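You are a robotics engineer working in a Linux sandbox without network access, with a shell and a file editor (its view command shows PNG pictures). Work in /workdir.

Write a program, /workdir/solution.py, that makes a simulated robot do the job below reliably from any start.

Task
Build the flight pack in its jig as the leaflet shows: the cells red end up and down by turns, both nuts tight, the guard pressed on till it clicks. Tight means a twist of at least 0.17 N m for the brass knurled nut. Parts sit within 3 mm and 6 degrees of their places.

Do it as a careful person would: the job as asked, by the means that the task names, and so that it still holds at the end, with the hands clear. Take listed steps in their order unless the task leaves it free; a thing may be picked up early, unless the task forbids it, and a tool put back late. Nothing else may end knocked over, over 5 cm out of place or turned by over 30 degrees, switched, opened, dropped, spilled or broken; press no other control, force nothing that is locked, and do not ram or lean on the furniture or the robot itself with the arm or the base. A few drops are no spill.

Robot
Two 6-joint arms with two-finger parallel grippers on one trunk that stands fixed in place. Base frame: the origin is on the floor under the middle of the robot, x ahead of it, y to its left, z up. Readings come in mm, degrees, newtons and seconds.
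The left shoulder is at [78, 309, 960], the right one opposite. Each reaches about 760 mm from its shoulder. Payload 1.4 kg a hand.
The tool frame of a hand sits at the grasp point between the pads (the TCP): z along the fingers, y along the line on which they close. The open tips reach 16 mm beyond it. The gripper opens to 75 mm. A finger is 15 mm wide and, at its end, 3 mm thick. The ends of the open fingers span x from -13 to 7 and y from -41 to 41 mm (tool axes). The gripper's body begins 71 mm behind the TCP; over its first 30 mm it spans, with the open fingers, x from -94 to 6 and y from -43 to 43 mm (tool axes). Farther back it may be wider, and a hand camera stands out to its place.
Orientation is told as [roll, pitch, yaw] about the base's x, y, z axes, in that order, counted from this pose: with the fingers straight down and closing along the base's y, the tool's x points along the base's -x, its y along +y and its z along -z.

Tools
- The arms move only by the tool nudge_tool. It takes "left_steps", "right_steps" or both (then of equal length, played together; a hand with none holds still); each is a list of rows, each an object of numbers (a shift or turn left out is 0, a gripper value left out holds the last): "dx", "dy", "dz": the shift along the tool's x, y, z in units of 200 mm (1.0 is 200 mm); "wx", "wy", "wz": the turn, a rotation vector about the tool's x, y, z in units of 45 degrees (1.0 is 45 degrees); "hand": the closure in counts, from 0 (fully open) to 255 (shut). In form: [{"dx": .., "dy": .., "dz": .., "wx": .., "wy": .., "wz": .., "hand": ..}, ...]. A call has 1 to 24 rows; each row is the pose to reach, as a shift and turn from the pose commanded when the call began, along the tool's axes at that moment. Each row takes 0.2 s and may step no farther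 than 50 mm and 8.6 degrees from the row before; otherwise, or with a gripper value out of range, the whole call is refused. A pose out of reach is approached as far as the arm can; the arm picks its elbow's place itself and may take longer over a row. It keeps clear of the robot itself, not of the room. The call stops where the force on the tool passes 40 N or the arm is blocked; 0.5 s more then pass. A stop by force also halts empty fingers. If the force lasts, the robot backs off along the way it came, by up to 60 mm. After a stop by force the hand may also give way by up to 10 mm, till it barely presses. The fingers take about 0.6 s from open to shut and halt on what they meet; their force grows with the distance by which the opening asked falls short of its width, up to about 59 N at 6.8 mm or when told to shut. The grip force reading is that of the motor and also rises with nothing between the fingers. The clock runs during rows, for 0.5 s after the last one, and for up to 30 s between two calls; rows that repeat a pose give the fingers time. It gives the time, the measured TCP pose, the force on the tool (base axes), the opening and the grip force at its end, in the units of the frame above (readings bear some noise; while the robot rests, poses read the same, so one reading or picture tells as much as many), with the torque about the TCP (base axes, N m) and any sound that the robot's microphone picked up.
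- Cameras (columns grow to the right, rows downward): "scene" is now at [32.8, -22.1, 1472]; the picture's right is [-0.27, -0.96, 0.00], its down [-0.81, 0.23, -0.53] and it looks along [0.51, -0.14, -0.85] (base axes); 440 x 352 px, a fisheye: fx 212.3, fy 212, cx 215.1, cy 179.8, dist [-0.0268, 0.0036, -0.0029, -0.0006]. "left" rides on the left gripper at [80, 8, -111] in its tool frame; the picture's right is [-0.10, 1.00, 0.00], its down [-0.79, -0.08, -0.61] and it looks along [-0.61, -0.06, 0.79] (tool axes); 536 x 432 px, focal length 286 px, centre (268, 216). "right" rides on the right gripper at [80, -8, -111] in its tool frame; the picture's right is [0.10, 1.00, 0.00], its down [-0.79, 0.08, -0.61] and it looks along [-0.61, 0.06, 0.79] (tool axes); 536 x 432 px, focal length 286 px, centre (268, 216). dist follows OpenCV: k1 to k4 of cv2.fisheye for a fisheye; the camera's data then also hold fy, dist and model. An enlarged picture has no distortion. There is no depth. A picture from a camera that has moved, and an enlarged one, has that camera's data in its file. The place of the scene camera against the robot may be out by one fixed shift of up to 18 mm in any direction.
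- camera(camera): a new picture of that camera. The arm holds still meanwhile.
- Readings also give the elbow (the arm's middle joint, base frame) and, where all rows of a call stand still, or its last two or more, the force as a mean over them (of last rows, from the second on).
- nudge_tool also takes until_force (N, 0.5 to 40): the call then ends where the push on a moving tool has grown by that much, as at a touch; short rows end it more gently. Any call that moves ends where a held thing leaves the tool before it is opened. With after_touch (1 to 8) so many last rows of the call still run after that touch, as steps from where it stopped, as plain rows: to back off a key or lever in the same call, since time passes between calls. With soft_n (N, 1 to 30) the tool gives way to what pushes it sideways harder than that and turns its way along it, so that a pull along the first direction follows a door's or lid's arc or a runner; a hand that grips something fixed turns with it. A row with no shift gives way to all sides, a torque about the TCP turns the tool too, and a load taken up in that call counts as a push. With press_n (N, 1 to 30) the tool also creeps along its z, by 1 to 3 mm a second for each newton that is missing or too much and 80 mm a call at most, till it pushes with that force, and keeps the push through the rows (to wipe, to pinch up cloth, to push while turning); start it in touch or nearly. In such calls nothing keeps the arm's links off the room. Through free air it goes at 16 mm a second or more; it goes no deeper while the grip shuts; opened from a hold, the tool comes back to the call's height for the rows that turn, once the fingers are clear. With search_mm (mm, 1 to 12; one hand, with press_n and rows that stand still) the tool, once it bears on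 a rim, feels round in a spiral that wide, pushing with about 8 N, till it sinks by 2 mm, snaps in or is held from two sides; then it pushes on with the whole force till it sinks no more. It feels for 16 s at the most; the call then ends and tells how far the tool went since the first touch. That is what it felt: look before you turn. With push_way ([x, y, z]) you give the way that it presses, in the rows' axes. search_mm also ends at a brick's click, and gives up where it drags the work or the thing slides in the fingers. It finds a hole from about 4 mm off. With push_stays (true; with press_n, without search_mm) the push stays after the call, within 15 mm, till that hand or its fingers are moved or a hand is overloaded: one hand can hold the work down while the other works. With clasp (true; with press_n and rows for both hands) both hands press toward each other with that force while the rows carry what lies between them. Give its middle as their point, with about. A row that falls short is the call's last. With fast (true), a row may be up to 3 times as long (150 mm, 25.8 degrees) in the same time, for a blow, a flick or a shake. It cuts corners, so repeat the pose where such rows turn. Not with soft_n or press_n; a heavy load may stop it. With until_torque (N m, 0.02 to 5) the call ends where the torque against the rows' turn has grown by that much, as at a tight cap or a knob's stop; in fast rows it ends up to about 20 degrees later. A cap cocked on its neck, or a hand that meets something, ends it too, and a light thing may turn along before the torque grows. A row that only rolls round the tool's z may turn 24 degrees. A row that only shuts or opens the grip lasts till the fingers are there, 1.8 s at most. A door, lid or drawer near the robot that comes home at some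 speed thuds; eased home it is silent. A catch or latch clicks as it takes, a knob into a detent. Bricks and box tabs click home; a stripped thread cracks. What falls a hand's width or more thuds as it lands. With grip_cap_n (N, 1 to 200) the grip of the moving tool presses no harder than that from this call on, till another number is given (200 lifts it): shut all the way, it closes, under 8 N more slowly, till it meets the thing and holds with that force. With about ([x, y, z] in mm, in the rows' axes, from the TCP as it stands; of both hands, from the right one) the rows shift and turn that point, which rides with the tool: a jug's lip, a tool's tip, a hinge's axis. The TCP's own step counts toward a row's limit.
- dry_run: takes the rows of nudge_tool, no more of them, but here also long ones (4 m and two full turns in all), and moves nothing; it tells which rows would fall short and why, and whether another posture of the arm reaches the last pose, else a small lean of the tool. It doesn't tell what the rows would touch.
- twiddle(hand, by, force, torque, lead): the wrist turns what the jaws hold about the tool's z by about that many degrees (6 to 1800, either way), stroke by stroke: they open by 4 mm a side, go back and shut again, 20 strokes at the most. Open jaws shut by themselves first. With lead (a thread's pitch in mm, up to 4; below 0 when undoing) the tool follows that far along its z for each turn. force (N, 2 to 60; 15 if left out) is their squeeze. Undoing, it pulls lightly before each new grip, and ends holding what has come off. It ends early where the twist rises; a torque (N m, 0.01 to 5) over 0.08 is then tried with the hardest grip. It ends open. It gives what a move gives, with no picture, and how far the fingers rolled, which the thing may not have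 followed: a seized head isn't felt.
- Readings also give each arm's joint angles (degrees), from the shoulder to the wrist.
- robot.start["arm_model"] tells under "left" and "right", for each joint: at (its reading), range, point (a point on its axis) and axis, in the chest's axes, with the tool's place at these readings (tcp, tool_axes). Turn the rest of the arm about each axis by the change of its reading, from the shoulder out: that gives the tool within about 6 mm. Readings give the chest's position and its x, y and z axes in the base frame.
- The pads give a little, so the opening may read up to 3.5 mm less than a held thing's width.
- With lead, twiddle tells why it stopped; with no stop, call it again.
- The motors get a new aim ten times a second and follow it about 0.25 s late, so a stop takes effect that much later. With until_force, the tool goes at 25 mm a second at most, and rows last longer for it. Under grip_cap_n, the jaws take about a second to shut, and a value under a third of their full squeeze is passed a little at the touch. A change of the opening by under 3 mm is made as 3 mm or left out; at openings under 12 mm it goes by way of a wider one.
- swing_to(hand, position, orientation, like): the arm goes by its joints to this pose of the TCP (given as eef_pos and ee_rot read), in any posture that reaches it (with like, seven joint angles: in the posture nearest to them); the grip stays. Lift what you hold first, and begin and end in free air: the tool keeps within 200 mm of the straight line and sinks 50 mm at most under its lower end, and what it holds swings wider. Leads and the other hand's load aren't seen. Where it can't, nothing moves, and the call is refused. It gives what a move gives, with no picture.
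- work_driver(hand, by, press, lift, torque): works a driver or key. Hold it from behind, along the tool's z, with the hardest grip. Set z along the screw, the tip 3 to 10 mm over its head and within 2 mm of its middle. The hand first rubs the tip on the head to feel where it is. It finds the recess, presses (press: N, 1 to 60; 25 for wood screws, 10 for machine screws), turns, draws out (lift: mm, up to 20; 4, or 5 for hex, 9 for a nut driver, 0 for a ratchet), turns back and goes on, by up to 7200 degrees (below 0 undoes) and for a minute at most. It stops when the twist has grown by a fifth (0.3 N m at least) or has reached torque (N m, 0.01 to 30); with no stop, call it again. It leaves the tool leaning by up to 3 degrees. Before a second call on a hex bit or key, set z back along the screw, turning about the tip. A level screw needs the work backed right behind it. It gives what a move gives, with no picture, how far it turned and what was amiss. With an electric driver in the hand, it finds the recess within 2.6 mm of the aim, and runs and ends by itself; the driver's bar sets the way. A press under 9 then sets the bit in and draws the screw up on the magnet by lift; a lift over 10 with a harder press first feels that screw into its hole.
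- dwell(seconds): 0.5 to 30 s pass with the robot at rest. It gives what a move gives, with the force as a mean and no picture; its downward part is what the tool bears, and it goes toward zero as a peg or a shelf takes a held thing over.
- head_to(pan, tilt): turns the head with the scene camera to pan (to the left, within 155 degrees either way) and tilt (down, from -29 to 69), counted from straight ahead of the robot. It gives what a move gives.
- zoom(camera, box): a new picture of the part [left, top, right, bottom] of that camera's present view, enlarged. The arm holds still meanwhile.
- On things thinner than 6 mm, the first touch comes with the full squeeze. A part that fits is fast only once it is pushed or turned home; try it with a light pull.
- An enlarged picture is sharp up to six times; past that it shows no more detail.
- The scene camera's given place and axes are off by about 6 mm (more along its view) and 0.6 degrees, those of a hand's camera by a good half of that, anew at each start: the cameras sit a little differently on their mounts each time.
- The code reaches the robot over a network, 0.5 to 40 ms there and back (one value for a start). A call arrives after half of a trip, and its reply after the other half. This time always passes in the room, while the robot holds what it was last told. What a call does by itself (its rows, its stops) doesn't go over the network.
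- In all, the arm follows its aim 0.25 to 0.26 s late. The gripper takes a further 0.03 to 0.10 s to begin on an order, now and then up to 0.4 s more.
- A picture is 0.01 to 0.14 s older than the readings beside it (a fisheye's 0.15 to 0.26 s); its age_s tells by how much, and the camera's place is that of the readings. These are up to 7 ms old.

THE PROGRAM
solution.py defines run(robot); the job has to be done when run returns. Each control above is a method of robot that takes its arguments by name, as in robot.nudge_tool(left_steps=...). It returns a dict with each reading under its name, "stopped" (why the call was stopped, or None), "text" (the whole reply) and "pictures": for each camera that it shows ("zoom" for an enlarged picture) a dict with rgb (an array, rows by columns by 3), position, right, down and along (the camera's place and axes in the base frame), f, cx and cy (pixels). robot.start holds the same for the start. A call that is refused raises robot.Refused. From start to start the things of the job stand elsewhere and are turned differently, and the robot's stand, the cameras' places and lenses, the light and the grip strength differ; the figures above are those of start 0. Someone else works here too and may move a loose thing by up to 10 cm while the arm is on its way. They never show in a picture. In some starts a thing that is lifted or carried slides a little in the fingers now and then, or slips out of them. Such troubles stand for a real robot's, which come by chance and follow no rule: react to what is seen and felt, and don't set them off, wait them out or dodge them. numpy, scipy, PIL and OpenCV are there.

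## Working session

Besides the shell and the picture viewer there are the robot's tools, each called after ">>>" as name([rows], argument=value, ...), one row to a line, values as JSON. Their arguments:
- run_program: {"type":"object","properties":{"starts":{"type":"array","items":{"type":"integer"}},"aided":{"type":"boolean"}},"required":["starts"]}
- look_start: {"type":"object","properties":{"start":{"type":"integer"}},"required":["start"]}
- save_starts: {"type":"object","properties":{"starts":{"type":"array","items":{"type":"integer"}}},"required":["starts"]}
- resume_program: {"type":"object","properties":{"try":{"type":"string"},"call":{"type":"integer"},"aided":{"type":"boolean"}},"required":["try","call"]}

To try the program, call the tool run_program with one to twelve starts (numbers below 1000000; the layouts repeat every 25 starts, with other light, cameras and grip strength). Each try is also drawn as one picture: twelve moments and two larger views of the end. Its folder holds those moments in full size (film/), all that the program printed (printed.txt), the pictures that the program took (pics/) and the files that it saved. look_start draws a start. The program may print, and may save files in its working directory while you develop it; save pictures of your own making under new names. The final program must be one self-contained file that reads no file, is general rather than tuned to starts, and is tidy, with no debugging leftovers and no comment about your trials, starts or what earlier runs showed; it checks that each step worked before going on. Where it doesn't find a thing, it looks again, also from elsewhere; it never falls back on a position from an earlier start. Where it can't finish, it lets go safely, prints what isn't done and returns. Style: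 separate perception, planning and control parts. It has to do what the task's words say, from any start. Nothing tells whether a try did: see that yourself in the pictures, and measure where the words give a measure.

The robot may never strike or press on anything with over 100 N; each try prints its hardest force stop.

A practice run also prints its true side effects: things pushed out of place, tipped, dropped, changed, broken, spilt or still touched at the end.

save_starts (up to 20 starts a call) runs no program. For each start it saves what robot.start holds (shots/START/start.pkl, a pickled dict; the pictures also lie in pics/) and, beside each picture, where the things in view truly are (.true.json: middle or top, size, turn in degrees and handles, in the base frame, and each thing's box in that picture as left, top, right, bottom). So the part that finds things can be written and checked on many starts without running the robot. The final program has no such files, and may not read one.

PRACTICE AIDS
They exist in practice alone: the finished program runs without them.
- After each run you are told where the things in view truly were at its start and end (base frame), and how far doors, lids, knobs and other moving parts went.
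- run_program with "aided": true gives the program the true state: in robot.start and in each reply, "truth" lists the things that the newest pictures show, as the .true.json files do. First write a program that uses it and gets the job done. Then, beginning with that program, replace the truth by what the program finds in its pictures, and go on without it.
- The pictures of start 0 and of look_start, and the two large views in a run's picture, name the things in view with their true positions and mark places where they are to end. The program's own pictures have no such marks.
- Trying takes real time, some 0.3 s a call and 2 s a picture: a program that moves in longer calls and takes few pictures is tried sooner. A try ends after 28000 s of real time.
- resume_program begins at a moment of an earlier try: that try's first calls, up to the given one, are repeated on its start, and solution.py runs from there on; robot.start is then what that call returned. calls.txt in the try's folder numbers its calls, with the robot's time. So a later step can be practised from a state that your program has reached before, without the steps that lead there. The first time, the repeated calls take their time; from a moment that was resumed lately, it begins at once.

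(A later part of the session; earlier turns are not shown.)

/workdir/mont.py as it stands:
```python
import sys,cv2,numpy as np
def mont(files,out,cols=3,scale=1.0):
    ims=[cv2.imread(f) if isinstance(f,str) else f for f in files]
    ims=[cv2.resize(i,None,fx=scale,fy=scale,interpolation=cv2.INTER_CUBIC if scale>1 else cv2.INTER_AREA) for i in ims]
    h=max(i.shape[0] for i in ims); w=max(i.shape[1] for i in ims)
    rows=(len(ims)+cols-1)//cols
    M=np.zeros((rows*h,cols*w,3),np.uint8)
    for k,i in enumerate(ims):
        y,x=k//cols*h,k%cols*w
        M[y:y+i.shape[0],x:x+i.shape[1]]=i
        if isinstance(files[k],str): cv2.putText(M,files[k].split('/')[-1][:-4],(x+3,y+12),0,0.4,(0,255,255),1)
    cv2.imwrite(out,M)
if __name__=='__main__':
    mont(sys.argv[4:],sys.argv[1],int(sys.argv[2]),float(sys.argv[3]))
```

View /workdir/runs/044_start43/film.png

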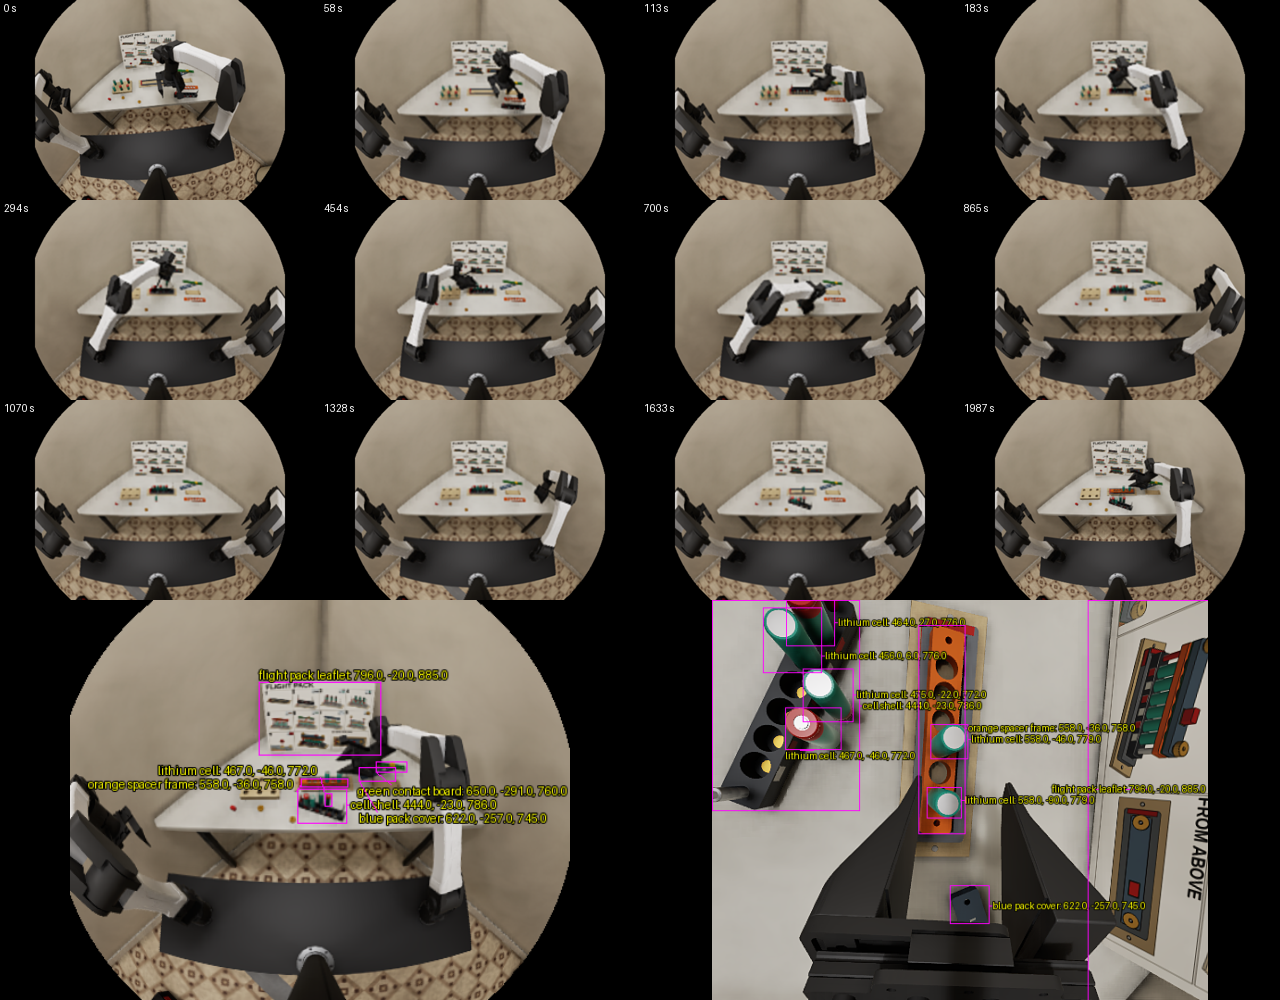

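```bash
cd /workdir; awk '/engage \[325-418/,/== fill cell 5 ck 450/' runs/044_start43/trace.txt | cut -c1-330 | tail -22; awk '/engage \[520-535/,/== fill cell 5 ck 571/' runs/044_start43/trace.txt | cut -c1-900; ls runs/044_start43 | tr '\n' ' ' | cut -c1-3000
```

```text
engage [325-418 t440]  [-0.6 -0.4 17.3 0.2 -0.2 -0.8] F [-2.2 1.0 0.6]
lower [418-419 t442] False [3.2 -0.9 14.8 -0.3 -0.8 -0.3] F [1.3 0.8 4.3]
rock [419-420 t445]
lower [420-421 t446] False [2.3 -0.1 14.7 -0.1 -1.2 -0.2] F [-2.1 -0.2 5.3]
rock [421-422 t450]
lower [422-423 t451] False [3.8 -1.0 14.8 -0.1 -1.7 -0.5] F [-3.1 1.5 4.2]
rock [423-424 t454]
lower [424-425 t455] False [2.9 -0.4 14.7 -0.2 -1.7 -0.3] F [-2.5 1.4 4.4]
rock [425-426 t458]
lower [426-427 t459] False [4.1 -1.0 15.0 -0.1 -1.6 -0.5] F [-3.0 2.2 3.6]
rock [427-428 t462]
slide_home [418-428 t462] False [3.9 -0.9 15.0 -0.2 -1.3 -0.3] F [-1.7 0.8 3.5]
observe [431-434 t468] cell sup 0.46/131 tool [0.7 0.8 -0.0 0.1 -0.1 0.1] part [-1.1 -0.3 0.2 0.0 0.3 0.0] worst 0.77/137 cell
back_off [434-438 t480]
back_off [438-438 t480]
take_stock [441-450 t480] 16 ['board[665, -291, 759] y-99 t6', 'spacer[504, -280, 745] y86 t0', 'cover[637, -257, 745] y-68 t0', 'cell[575, -4, 782] y-89 t179', 'nut[419, 74, 747] y0 t0', 'nut[463, 190, 747] y0 t0', 'guard[465, 295, 747] y64 t0'] TRUTH [('shell', [562, -36, 792], -90, 0), ('cell', [562, -25, 782], 180, 0), ('cel
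look_round [450-450 t480]
== fill cell 4 ck 450
== fill cell 5 ck 450
engage [520-535 t596]  [0.3 -0.6 17.3 0.1 -0.2 -0.2] F [-0.8 -0.5 0.7]
lower [535-537 t600] False [-1.4 0.7 11.1 0.3 0.3 0.2] F [-1.0 -0.9 4.3]
rock [537-538 t603]
lower [538-539 t604] False [-1.7 0.4 11.1 0.2 0.8 0.2] F [-2.3 -1.3 4.3]
rock [539-540 t607]
lower [540-541 t609] False [-1.6 0.6 11.2 0.3 0.9 0.3] F [-4.3 -2.0 4.9]
rock [541-542 t612]
lower [542-543 t613] False [-2.6 0.4 11.1 0.2 1.0 0.2] F [0.5 -0.7 5.0]
rock [543-544 t616]
lower [544-545 t618] False [-3.0 0.1 11.1 0.2 1.1 0.3] F [-3.1 -1.5 4.7]
rock [545-546 t621]
slide_home [535-546 t621] False [-3.3 0.1 11.1 0.1 1.3 0.2] F [-4.0 -1.5 5.0]
observe [549-552 t626] cell sup 0.40/129 tool [-0.1 -0.4 -0.7 -0.0 0.1 -0.1] part [-0.5 -0.5 0.3 -0.8 -0.8 -0.0] worst 0.74/491 shell
back_off [552-552 t626]
back_off [552-556 t639]
take_stock [559-571 t639] 16 ['board[665, -291, 759] y-99 t6', 'spacer[504, -280, 745] y86 t0', 'cover[637, -257, 745] y-68 t0', 'cell[583, -46, 773] y0 t179', 'nut[463, 190, 747] y0 t0', 'nut[419, 74, 747] y0 t0', 'guard[465, 295, 747] y63 t0'] TRUTH [('shell', [562, -35, 792], -90, 0), ('cell', [562, -24, 782], 180, 0), ('cell', [562, -3, 782], 122, 180), ('cell', [562, -67, 782], -80, 0), ('cell', [562, -46, 782], -121, 180), ('cell', [562, 19, 782], -79, 0), ('cell', [569, 200, 776], -90, 180), ('frame', [490, -280, 745], -94, 0), ('board', [650, -291, 760], -98, 0), ('cover', [622, -257, 745], -68, 0), ('nut', [406, 74, 746], -126, 0), ('nut', [451, 190, 746], -106, 0), ('guard', [453, 295, 747], -116, 0)]
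look_round [571-571 t639]
== fill cell 5 ck 571
calls.txt ck_0028.pkl ck_0106.pkl ck_0160.pkl ck_0223.pkl ck_0298.pkl ck_0450.pkl ck_0484.pkl ck_0571.pkl ck_0614.pkl ck_0653.pkl ck_0728.pkl ck_0807.pkl ck_0874.pkl ck_0945.pkl ck_0984.pkl ck_0987.pkl ck_1023.pkl ck_1060.pkl ck_1136.pkl ck_1324.pkl ck_1357.pkl ck_1435.pkl ck_1516.pkl ck_1553.pkl ck_1601.pkl film film.png moves.pkl o0034.jpg o0036.jpg o0040.jpg o0043.jpg o0046.jpg o0050.jpg o0054.jpg o0058.jpg o0062.jpg o0066.jpg o0070.jpg o0074.jpg o0078.jpg o0082.jpg o0086.jpg o0091.jpg o0095.jpg o0100.jpg o0106.jpg o0111.jpg o0114.jpg o0117.jpg o0121.jpg o0125.jpg o0133.jpg o0137.jpg o0141.jpg o0145.jpg o0149.jpg o0154.jpg o0160.jpg o0167.jpg o0172.jpg o0176.jpg o0180.jpg o0185.jpg o0192.jpg o0196.jpg o0200.jpg o0204.jpg o0208.jpg o0212.jpg o0217.jpg o0223.jpg o0227.jpg o0231.jpg o0235.jpg o0239.jpg o0244.jpg o0257.jpg o0261.jpg o0265.jpg o0269.jpg o0273.jpg o0277.jpg o0281.jpg o0285.jpg o0292.jpg o0298.jpg o0303.jpg o0307.jpg o0310.jpg o0314.jpg o0319.jpg o0328.jpg o0332.jpg o0336.jpg o0340.jpg o0344.jpg o0348.jpg o0352.jpg o0356.jpg o0360.jpg o0364.jpg o0369.jpg o0373.jpg o0377.jpg o0381.jpg o0385.jpg o0389.jpg o0393.jpg o0397.jpg o0401.jpg o0405.jpg o0409.jpg o0413.jpg o0418.jpg o0434.jpg o0455.jpg o0458.jpg o0461.jpg o0465.jpg o0470.jpg o0474.jpg o0484.jpg o0493.jpg o0498.jpg o0501.jpg o0504.jpg o0508.jpg o0513.jpg o0523.jpg o0527.jpg o0531.jpg o0535.jpg o0552.jpg o0576.jpg o0582.jpg o0586.jpg o0590.jpg o0596.jpg o0604.jpg o0614.jpg o0621.jpg o0624.jpg o0627.jpg o0630.jpg o0634.jpg o0639.jpg o0643.jpg o0653.jpg o0662.jpg o0665.jpg o0668.jpg o0672.jpg o0678.jpg o0690.jpg o0696.jpg o0700.jpg o0710.jpg o0735.jpg o0739.jpg o0742.jpg o0746.jpg o0750.jpg o0759.jpg o0764.jpg o0768.jpg o0778.jpg o0813.jpg o0816.jpg o0821.jpg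 o0825.jpg o0829.jpg o0839.jpg o0843.jpg o0848.jpg o0858.jpg o0881.jpg o0884.jpg o0887.jpg o0891.jpg o0897.jpg o0906.jpg o0912.jpg o0916.jpg o0927.jpg o0952.jpg o0958.jpg o0961.jpg o0965.jpg o0969.jpg o0973.jpg o0984.jpg o0994.jpg o0997.jpg o1000.jpg o1004.jpg o1009.jpg o1013.jpg o1023.jpg o1029.jpg o1034.jpg o1037.jpg o1041.jpg o1046.jpg o1050.jpg o1060.jpg o1066.jpg o1070.jpg o1074.jpg o1083.jpg o1093.jpg o1142.jpg o1145.jpg o1149.jpg o1153.jpg o1158.jpg o1165.jpg o1169.jpg o1173.jpg o1177.jpg o1181.jpg o1185.jpg o1189.jpg o1193.jpg o1197.jpg o1201.jpg o1205.jpg o1209.jpg o1213.jpg o1217.jpg o1222.jpg o1226.jpg o1230.jpg o1234.jpg o1238.jpg o1242.jpg o1246.jpg o1250.jpg o1254.jpg o1258.jpg o1262.jpg o1266.jpg o1270.jpg o1274.jpg o1278.jpg o1282.jpg o1286.jpg o1293.jpg o1298.jpg o1304.jpg o1331.jpg o1364.jpg o1372.jpg o1380.jpg o1388.jpg o1392.jpg o1397.jpg o1402.jpg o1416.jpg o1442.jpg o1446.jpg o1451.jpg o1455.jpg o1460.jpg o1468.jpg o1472.jpg o1476.jpg o1480.jpg o1484.jpg o1488.jpg o1492.jpg o1496.jpg o1500.jpg o1504.jpg o1510.jpg o1516.jpg o1522.jpg o1525.jpg o1527.jpg o1530.jpg o1533.jpg o1536.jpg o1539.jpg o1542.jpg o1548.jpg o1553.jpg o1557.jpg o1562.jpg o1568.jpg o1572.jpg o1575.jpg o1578.jpg o1581.jpg o1584.jpg o1587.
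```

```bash
cd /workdir; cat src/g_scene.py src/d_parts.py
```

```text
FLAT = spread((6, 6, 0.01), (0.01, 0.01, 6))
PROPPED = spread((6, 6, 0.5), (3, 4, 6))
GUIDED = spread((0.5, 0.5, 3), 3)


class Trouble(Exception):
    """A step did not work out as planned."""


class Surprise(Trouble):
    """A closer look has changed what was known, so the step needs a new plan."""


def fisheye_pixels(picture, directions):
    """Where directions in a fisheye camera's axes show in its picture."""
    across = np.hypot(directions[:, 0], directions[:, 1])
    angle = np.arctan2(across, directions[:, 2])
    radius = angle * (1 + sum(k * angle ** (2 * i + 2) for i, k in enumerate(picture['dist'])))
    flat = directions[:, :2] * (radius / np.maximum(across, 1e-9))[:, None]
    return flat * (picture['f'], picture['fy']) + (picture['cx'], picture['cy'])


def zoom_box(pixels, size, least):
    """A box of the picture's proportions round some pixels, at least that wide and inside the picture."""
    size = np.asarray(size, float)
    low, high = np.clip(pixels.min(0), 0, size), np.clip(pixels.max(0), 0, size)
    half = size / 2 * min(1, max(((high - low) / size).max(), least / size[0]))
    middle = np.clip((low + high) / 2, half, size - half)
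    return [int(v) for v in np.r_[middle - half, middle + half]]


def support_plane(under, half):
    """Slopes and height of the lowest plane over some points and over the table, for a foot of these half sizes."""
    if not len(under):
        return np.zeros(3)
    under = np.vstack([under, box_points((-half[0], half[0]), (-half[1], half[1]), [0])])
    steepest = 0.4 if half[0] > 30 else 0.1
    return linprog([0, 0, 1], -np.c_[under[:, :2], np.ones(len(under))], -under[:, 2],
                   bounds=[(-steepest, steepest), (-0.1, 0.1), (0, None)]).x


def perches(body, eye, others):
    """The poses along a line of sight in which a body rests on other things; the last is that on the bare table."""
    axes, size = levelled(body.world[:3, :3]), body.shape.high - body.shape.low
    along = axes[:, np.argmax(size * (np.abs(axes[2]) < 0.5))]
    turn = rot(UP * np.arctan2(along[1], along[0]))
    half = np.abs(turn.T @ axes) @ size / 2
    points = np.vstack([np.zeros((0, 3))] + [other.skin for other in others])
    ray = (body.centre - eye) / (body.centre - eye)[2]

    def placed(height, slopes=(0, 0)):
        tipped = turn @ rot(np.arctan([slopes[1], -slopes[0], 0])) @ turn.T @ axes
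        return pose(eye + ray * (TABLE_Z + height + half[2] - eye[2]) - tipped @ body.shape.centre, tipped)

    found = []
    for height in np.arange(99, 2, -3.0) if others else []:
        under = (points - apply(placed(height), body.shape.centre) * (1, 1, 0) - UP * TABLE_Z) @ turn
        *slopes, level = support_plane(under[(np.abs(under[:, :2]) < half[:2] - 1).all(1)], half)
        if abs(level - height) < 1.8:
            found.append(placed(level, slopes))
    return found + [placed(0)]


def variants(body):
    """Poses that could be taken for a body's own from afar."""
    if body.name in ('nut', 'guard'):
        turns = [rot(UP * yaw) @ resting(body.name, rest)[:3, :3]
                 for rest in RESTS[body.name] for yaw in distinct_yaws(body.name, rest, 30)]
    else:
        flip = rot((np.pi, 0, 0) if body.name == 'cell' else (0, 0, np.pi))
        turns = [body.world[:3, :3], body.world[:3, :3] @ flip]
    return [pose(body.centre - axes @ body.shape.centre, axes) for axes in turns]


def looks_alike(body, place):
    """Whether a pose is turned much like a body's own, as far as its shape can tell."""
    turn = inverse(body.world) @ place
    period = 2 * np.pi / (SYMMETRY[body.name] or 360)
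    return tilt_of(turn) < 25 * DEG and abs(wrap(yaw_of(turn), period)) < 25 * DEG


def grounded(body):
    """The pose of a body that has sunk straight down and lies flat on the table."""
    return perches(body, body.centre + UP * 500, [])[-1]


def is_propped(body, height=1.0):
    return body.centre[2] > apply(grounded(body), body.shape.centre)[2] + height


class Scene:
    """What is known of the things on the table, and the head camera that looks at them."""

    LIKELY, SURE = 0.25, 0.5

    def __init__(self, robot):
        self.robot = robot
        self.bodies, self.walls, self.leaflet, self.front = [], [], None, None
        self.lens = self.head = self.camera = self.jig = self.rack = None
        self.stale = False

    def named(self, name):
        return [body for body in self.bodies if body.name == name]

    def loose(self, name=None):
        return [body for body in self.bodies
                if body.parent is None and body.name in STOCK and name in (None, body.name)]

    def lacks(self, name):
        return len(self.named(name)) < STOCK[name]

    def is_on_table(self, place):
        return not self.walls or (place[0, 3] > self.front - 10
                                  and all((inverse(wall) @ place)[0, 3] < 10 for wall in self.walls))

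    def base_for(self, slot):
        """The frame that a slot is given in; the shell's place in the jig stands in for the shell till it is there."""
        if slot is SHELL_SLOT:
            return self.jig
        seated = [shell for shell in self.named('shell') if shell.parent is self.jig]
        return seated[0] if seated else Frame(SHELL_SLOT.local, self.jig)

    def aim_head(self, pan, tilt):
        self.robot.head_to(pan=pan, tilt=tilt)
        self.robot.dwell(seconds=1)
        self.lens = self.robot.camera(camera='scene')['pictures']['scene']
        given = camera_pose(self.lens)
        self.head = Frame(pose(given[:3, 3]))
        self.camera = Frame(pose(axes=given[:3, :3]), self.head)

    def view(self, points, least=74):
        """An enlarged picture from the head that holds these points."""
        pixels = fisheye_pixels(self.lens, apply(inverse(self.camera.world), points))
        box = zoom_box(pixels, self.lens['rgb'].shape[1::-1], least)
        return View(self.robot.zoom(camera='scene', box=box)['pictures']['zoom'], self.camera)

    def close_view(self, body):
        return self.view(np.vstack([body.outline + shift for shift in box_points((-15, 15), (-15, 15), [0])]))

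    def overview(self):
        """A map from enlarged pictures of the whole table."""
        return Map([self.view(np.array(box_points((340, 740), (y - 170, y + 170), [TABLE_Z])))
                    for y in (-330, 0, 330)])

    def settle(self, body, views, freedom, hiding=()):
        """Fits one body to the views and tells how well it is borne out, from 0 to 1."""
        bodies, parent = [*(b for b in self.bodies if b is not body), *hiding, body], body.parent
        stand = Frame(pose(body.centre, rot(UP * yaw_of(body.world))))
        body.attach(stand)
        fit = Fit(views, [body], bodies, {stand: freedom}).coarse(14).refine(8, 5, 3, 2)
        body.attach(parent)
        share, count = fit.support(body)
        return share * min(1, count / 20) * agreement(body, views, bodies)

    def best_of(self, name, places, views, hiding=(), guided=False):
        """The body of that kind that the views bear out best near one of the places, and how well."""
        best, free = (0.0, None), name in STOCK and not guided
        for place in places:
            body = Body(name, SHAPES[name], place)
            seeing = [view for view in views if view.inside(view.project(body.centre), 0)] or views
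            for body.local in perches(body, seeing[0].camera.world[:3, 3], self.bodies) if free else [place]:
                propped = free and (is_propped(body) or name == 'board')
                quality = self.settle(body, views, GUIDED if guided else PROPPED if propped else FLAT, hiding)
                quality *= 0.88 if propped else 1
                quality *= 1 if body.world[2, 2] > 0.7 or name == 'cell' else 0.92
                if quality > best[0]:
                    best = (quality, Body(name, body.shape, body.local))
        return best

    def review(self, part, views, hiding):
        """Turns a part another way round if close views bear that out much better."""
        self.bodies.remove(part)
        own = self.best_of(part.name, [part.world], views, hiding)[0]
        places = [place for place in variants(part) if not looks_alike(part, place)]
        quality, rival = self.best_of(part.name, places, views, hiding)
        self.bodies.append(part)
        if quality > max(1.35 * own, 0.15) and not looks_alike(part, rival.local):
            part.local = rival.local
            raise Surprise(f'the {part.name} lies another way round than it seemed')

    def rough_finds(self, name, chart, hiding=()):
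        """Bodies of that kind that a map suggests, with how well they are borne out."""
        found = []
        for rest in RESTS.get(name, [UPRIGHT])[:2 if name in ('nut', 'guard') else 3]:
            yaws = distinct_yaws(name, rest, 5 if SHAPES[name].high[0] > 30 else 12)
            candidates = chart.candidates(SHAPES[name], resting(name, rest), yaws, 3)
            found += [self.best_of(name, [place], chart.views, hiding)
                      for score, place in candidates if score > 0.7 * candidates[0][0] and self.is_on_table(place)]
            if name == 'shell' and any(quality > self.SURE for quality, _ in found):
                break
        return sorted((find for find in found if find[0] > 0.08), key=lambda find: -find[0])

    def find(self, name, chart, hints=(), hiding=()):
        """Adds the best supported new part of that kind, if any; the head looks closely at each likely place."""
        best = (self.LIKELY, None)
        for place in hints:
            views = [self.close_view(Body(name, SHAPES[name], place))]
            best = max(best, self.best_of(name, [place], views, guided=True), key=lambda find: find[0])
        tried = []
        for _, body in self.rough_finds(name, chart, hiding) if best[0] < self.SURE else []:
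            if len(tried) < 3 and all(np.linalg.norm(body.centre - centre) > 8 for centre in tried):
                tried.append(body.centre)
                views = chart.views if hiding else [self.close_view(body)]
                best = max(best, self.best_of(name, variants(body), views, hiding), key=lambda find: find[0])
                if best[0] > self.SURE:
                    break
        if best[1] is not None:
            self.bodies.append(best[1])
            chart.explain([best[1]])
        return best[1]

    def fill_rack(self, views):
        """A cell for each hole of the rack that shows one, the right way up."""
        cells = [Body('cell', SHAPES['cell'], self.rack.world @ pose((x, y, 4))) for x, y in RACK_HOLES]
        self.bodies += cells
        scores = {}
        for cell in cells:
            options = [cell.local @ resting('cell', rest) for rest in (UPRIGHT, OVER)]
            both = []
            for cell.local in options:
                both.append(agreement(cell, views, self.bodies))
            cell.local, scores[cell] = options[int(np.argmax(both))], max(both)
            if scores[cell] < 0.3:
                self.bodies.remove(cell)
        while len(self.named('cell')) > STOCK['cell']:
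            self.bodies.remove(min(self.loose('cell'), key=scores.get))

    def take_stock(self, chart, slot=None):
        """Finds all loose parts anew, also in the slot at hand; one that the head cannot see keeps its place."""
        before = self.loose()
        self.bodies = [body for body in self.bodies if body not in before]
        self.fill_rack(chart.views)
        chart.explain(self.bodies)
        for name in STOCK:
            hints = []
            if slot is not None and slot.name == name:
                place = self.base_for(slot).world @ slot.local
                hints = [shifted(place, UP * height) for height in (0, slot.entry / 2, slot.entry)]
            while self.lacks(name) and self.find(name, chart, hints):
                hints = []
        for body in before:
            if self.lacks(body.name) and self.is_hidden(body) and (slot is None or slot.name != body.name):
                self.bodies.append(body)
        for board in self.loose('board'):
            others = [body for body in self.bodies if body is not board]
            places = perches(board, self.camera.world[:3, 3], others)
            if board.local[2, 3] < TABLE_Z + 30:
                board.local = next(place for place in places if place[2, 3] < TABLE_Z + 30)
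        self.stale = False

    def is_hidden(self, body):
        eye = self.camera.world[:3, 3]
        rays = body.skin - eye
        return np.mean(cast(self.bodies, eye, unit(rays))[0] < np.linalg.norm(rays, axis=1) - 5) > 0.5

    def survey(self, pan, tilt):
        """Finds the fixtures, the parts and the edges of the room, and corrects the head camera's height and tilt."""
        self.aim_head(pan, tilt)
        self.bodies, chart = [], self.overview()
        for name in ('jig', 'rack', 'stand'):
            found = [body for quality, body in self.rough_finds(name, chart)[:1] if quality > self.LIKELY]
            self.bodies += found
            chart.explain(found)
        if not (self.named('jig') and self.named('rack')):
            raise Trouble('the jig or the rack was not found')
        self.jig, self.rack = self.bodies[:2]
        self.take_stock(chart)
        self.adjust(chart.views)
        self.find_room(chart)

    def adjust(self, views):
        free = {self.head: spread((0.01, 0.01, 12), (0.6, 0.6, 0.01))}
        for body in self.bodies:
            if body.name == 'cell' and body.lies_on(self.rack):
                body.attach(self.rack)
            else:
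                free[body] = lying_spread((PROPPED if is_propped(body) else FLAT) * (3, 3, 1, 1, 1, 1), body.world)
        Fit(views, self.bodies, self.bodies, free).refine(5, 3, 2, 2)
        for cell in self.named('cell'):
            cell.attach(None)

    def find_room(self, chart):
        """The walls of the corner and the leaflet show as dark lines where they meet the table."""
        jig = self.jig.world[:3, 3]
        self.walls = [chart.dark_line(jig, way * DEG, np.arange(280, 500, 2.5), 260, [0], [way * 6.5])
                      for way in (-45, 45)]
        foot = chart.dark_line(jig, 0, np.arange(90, 240, 2.0), 430, np.arange(-6, 6.1) * DEG, np.arange(-40, 41, 10))
        self.leaflet = Body('leaflet', SHAPES['leaflet'], foot @ flat_pose(0, 0, 0, -90 * DEG))
        self.front = chart.front_edge(jig)
POSTS = (-75.0, 75.0)
POCKETS = [(i - 2.5) * 21.5 for i in range(6)]
RACK_HOLES = box_points((-52.0, 0.0, 52.0), (-28.0, 28.0))
CONNECTOR_X = 26.0
POST_TOP = 93.0


def bar(material, height):
    return Prism(material, 0, height, hx=84, hy=13.5, r=3)


def post_holes(radius, height):
    return [Prism(None, 0, height, x=x, r=radius, sides=False) for x in POSTS]


def patch(material, z, **outline):
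    return Prism(material, z - 0.1, z + 0.05, rims='t', sides=False, **outline)


# Each shape has its long axis along x, its red end toward -x and its underside at z = 0.
SHAPES = dict(
    jig=Shape([Prism('grey', 5.5, 14.5, hx=94, hy=24, r=4), Prism('wood', 0, 5.5, hx=109.8, hy=34)],
              [Prism(None, 5.5, 14.5, hx=84.6, hy=14.1, sides=False)],
              [patch('red', 14.55, x=-90, hx=3.9, hy=20), Prism('red', 5.8, 14.1, x=-79, y=-24, hx=13, hy=0.1)]),
    rack=Shape([Prism('wood', 0, 19.6, hx=74, hy=48)],
               [Prism(None, 4, 19.6, x=x, y=y, r=10.1, rims='t', sides=False) for x, y in RACK_HOLES], step=4),
    stand=Shape([Prism('wood', 0, 3.4, hx=62, hy=20)] + [Prism('wood', 3.4, 13.4, x=x, hx=3.9, hy=17.9)
                                                         for x in (-50, 50)], step=4),
    shell=Shape([bar('black', 23.9)] + [Prism(m, 23.9, 54.5, x=x, r=4.45) for m, x in zip(('red', 'steel'), POSTS)]
                + [Prism('steel', 54.5, POST_TOP, x=x, r=2.5, rims='') for x in POSTS],
                [Prism(None, 4, 23.9, x=x, r=9.56, rims='t', sides=False) for x in POCKETS],
                [Prism(('red', 'white')[i % 2], 11.6, 22, x=x, y=y, hx=6.1, hy=0.1)
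                 for i, x in enumerate(POCKETS) for y in (-13.5, 13.5)]
                + [patch('gold', 4.05, x=x, r=4.9) for x in POCKETS]),
    cell=Shape([Prism('teal', 0, 52.7, r=9), Prism('red', 52.7, 63.9, r=9, rims='t'),
                Prism('steel', 63.9, 65, r=4.4, rims='t', sides=False)],
               marks=[Prism('steel', -0.05, 0.1, r=7.2, rims='b', sides=False)]),
    spacer=Shape([bar('orange', 9.8)],
                 [Prism(None, 0, 9.8, x=x, r=9.74, sides=False) for x in POCKETS] + post_holes(2.83, 9.8)),
    board=Shape([bar('green', 1.8), Prism('yellow', 1.8, 12, x=CONNECTOR_X, hx=10.5, hy=6.6, r=1.5, rims='b'),
                 Prism('yellow', 12, 19.4, x=CONNECTOR_X, hx=7.8, hy=4, r=1.5, rims='t')], post_holes(2.87, 1.8),
                [patch('copper', 1.8, x=x, y=-9.3, hx=17.1, hy=1.7) for x in (-43, 0, 43)]),
    cover=Shape([bar('blue', 9.7)],
                post_holes(2.72, 9.7) + [Prism(None, 0, 9.7, x=CONNECTOR_X, hx=11.64, hy=7.64, sides=False)]),
    nut=Shape([Prism('brass', 4.5, 12.5, r=11.5, rims='b'), Prism('brass', 4.5, 13, r=11, rims='t', sides=False),
               Prism('brass', 0, 4.5, r=6.5, rims='b', sides=False)],
              marks=[patch('black', 13, r=2.8), Prism('black', -0.05, 0.1, r=2.8, rims='b', sides=False)], step=1.2),
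    guard=Shape([Prism('red', 0, 14.1, hx=10.4, hy=6.6, r=2)],
                [Prism(None, 0, 12, hx=8.4, hy=4.6, rims='b', sides=False)], step=1.5),
    leaflet=Shape([Prism('table', 0, 290, y=5, hx=220, hy=5)], step=14))

# How many times a shape looks the same in a full turn about its z; 0 for a round one.
SYMMETRY = dict(jig=1, rack=2, stand=2, shell=1, cell=0, spacer=2, board=1, cover=1, nut=0, guard=2)


def resting(name, turn):
    """The pose of a shape that is turned over like that and lies on the plane z = 0, its middle over the origin."""
    shape, axes = SHAPES[name], rot(np.array(turn) * DEG)
    middle = axes @ shape.centre
    return pose((-middle[0], -middle[1], -(shape.corners @ axes.T)[:, 2].min()), axes)


UPRIGHT, OVER, SIDEWAYS, ENDWAYS = (0, 0, 0), (180, 0, 0), (90, 0, 0), (0, 90, 0)
RESTS = dict(shell=[UPRIGHT, SIDEWAYS, (-90, 0, 0)], spacer=[UPRIGHT], board=[UPRIGHT], cover=[UPRIGHT],
             cell=[UPRIGHT, OVER, SIDEWAYS], nut=[UPRIGHT, OVER, SIDEWAYS], guard=[UPRIGHT, OVER, SIDEWAYS, ENDWAYS])
STOCK = dict(shell=1, board=1, spacer=1, cover=1, cell=6, nut=2, guard=1)


def distinct_yaws(name, rest, step_deg):
    """Turns about the vertical that give a resting shape all its different looks."""
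    count = SYMMETRY[name] if rest in (UPRIGHT, OVER) else 1
    return np.arange(0, 360 / count if count else 1, step_deg) * DEG


class Slot:
    """Where a kind of part goes on its base, how far above that it first meets the base, the play that it has
    there, and the height from which it is brought down."""

    def __init__(self, name, local, entry, play, rise):
        self.name, self.local, self.entry, self.play, self.rise = name, local, entry, play, rise


COVER_TOP = 81.0
THREAD_LENGTH, THREAD_PITCH = 4.7, 0.8
SHELL_SLOT = Slot('shell', pose((0, 0, 6)), 9, 0.6, 28)
CELL_SLOTS = [Slot('cell', pose((x, 0, 4)) @ resting('cell', rest), 19.9, 0.55, 76)
              for first, rest in ((0, UPRIGHT), (1, OVER)) for x in POCKETS[first::2]]
PLATE_SLOTS = [Slot(name, pose((0, 0, level)), POST_TOP - level, 1.0, POST_TOP - level + 18)
               for name, level in (('spacer', 55), ('board', 69), ('cover', 71))]
NUT_SLOTS = [Slot('nut', pose((x, 0, COVER_TOP + THREAD_LENGTH)), POST_TOP - COVER_TOP - THREAD_LENGTH, 1.0, 26)
             for x in POSTS]
GUARD_SLOT = Slot('guard', pose((CONNECTOR_X, 0, COVER_TOP)), 7.4, 0.6, 26)
SLOTS = [SHELL_SLOT, *CELL_SLOTS, *PLATE_SLOTS, *NUT_SLOTS, GUARD_SLOT]
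ON_TABLE = Slot('table', np.eye(4), 0, 3.0, 30)


def finger_piece(sections, sign):
    """Sections give z, the front and back x, and the thickness at front and back."""
    return Hull([(x, sign * t, z) for z, front, back, thick, thin in sections
                 for x, t in ((front, 0), (front, thick), (back, 0), (back, thin))])


FINGER_SECTIONS = [(16, 6.2, -5.8, 2.7, 2.2), (-12.8, 7.8, -26.5, 6.4, 2.5), (-42, 8.6, -46, 17.7, 5),
                   (-68, 9.3, -100, 27.8, 14)]
FINGER_HULLS = {sign: [finger_piece(FINGER_SECTIONS[k:k + 2], sign) for k in range(3)] for sign in (-1, 1)}
PALM_HULLS = [
    Hull(box_points((-96, 10), (-46, 46), (-105, -67))),
    Hull(box_points((-80, -8), (-36, 36), (-200, -105))),
    Hull([(x, y, z) for x, z in ((64, -92), (100, -120), (82, -146), (0, -130), (0, -110)) for y in (-30, 30)])]
```

```bash
cd /workdir/runs/044_start43; python3 ../../mont.py /tmp/m.jpg 1 1 o0418.jpg o0434.jpg o0535.jpg o0552.jpg; python3 -c "
from PIL import Image; print(Image.open('/tmp/m.jpg').size)"
```

```text
(1608, 1760)
```

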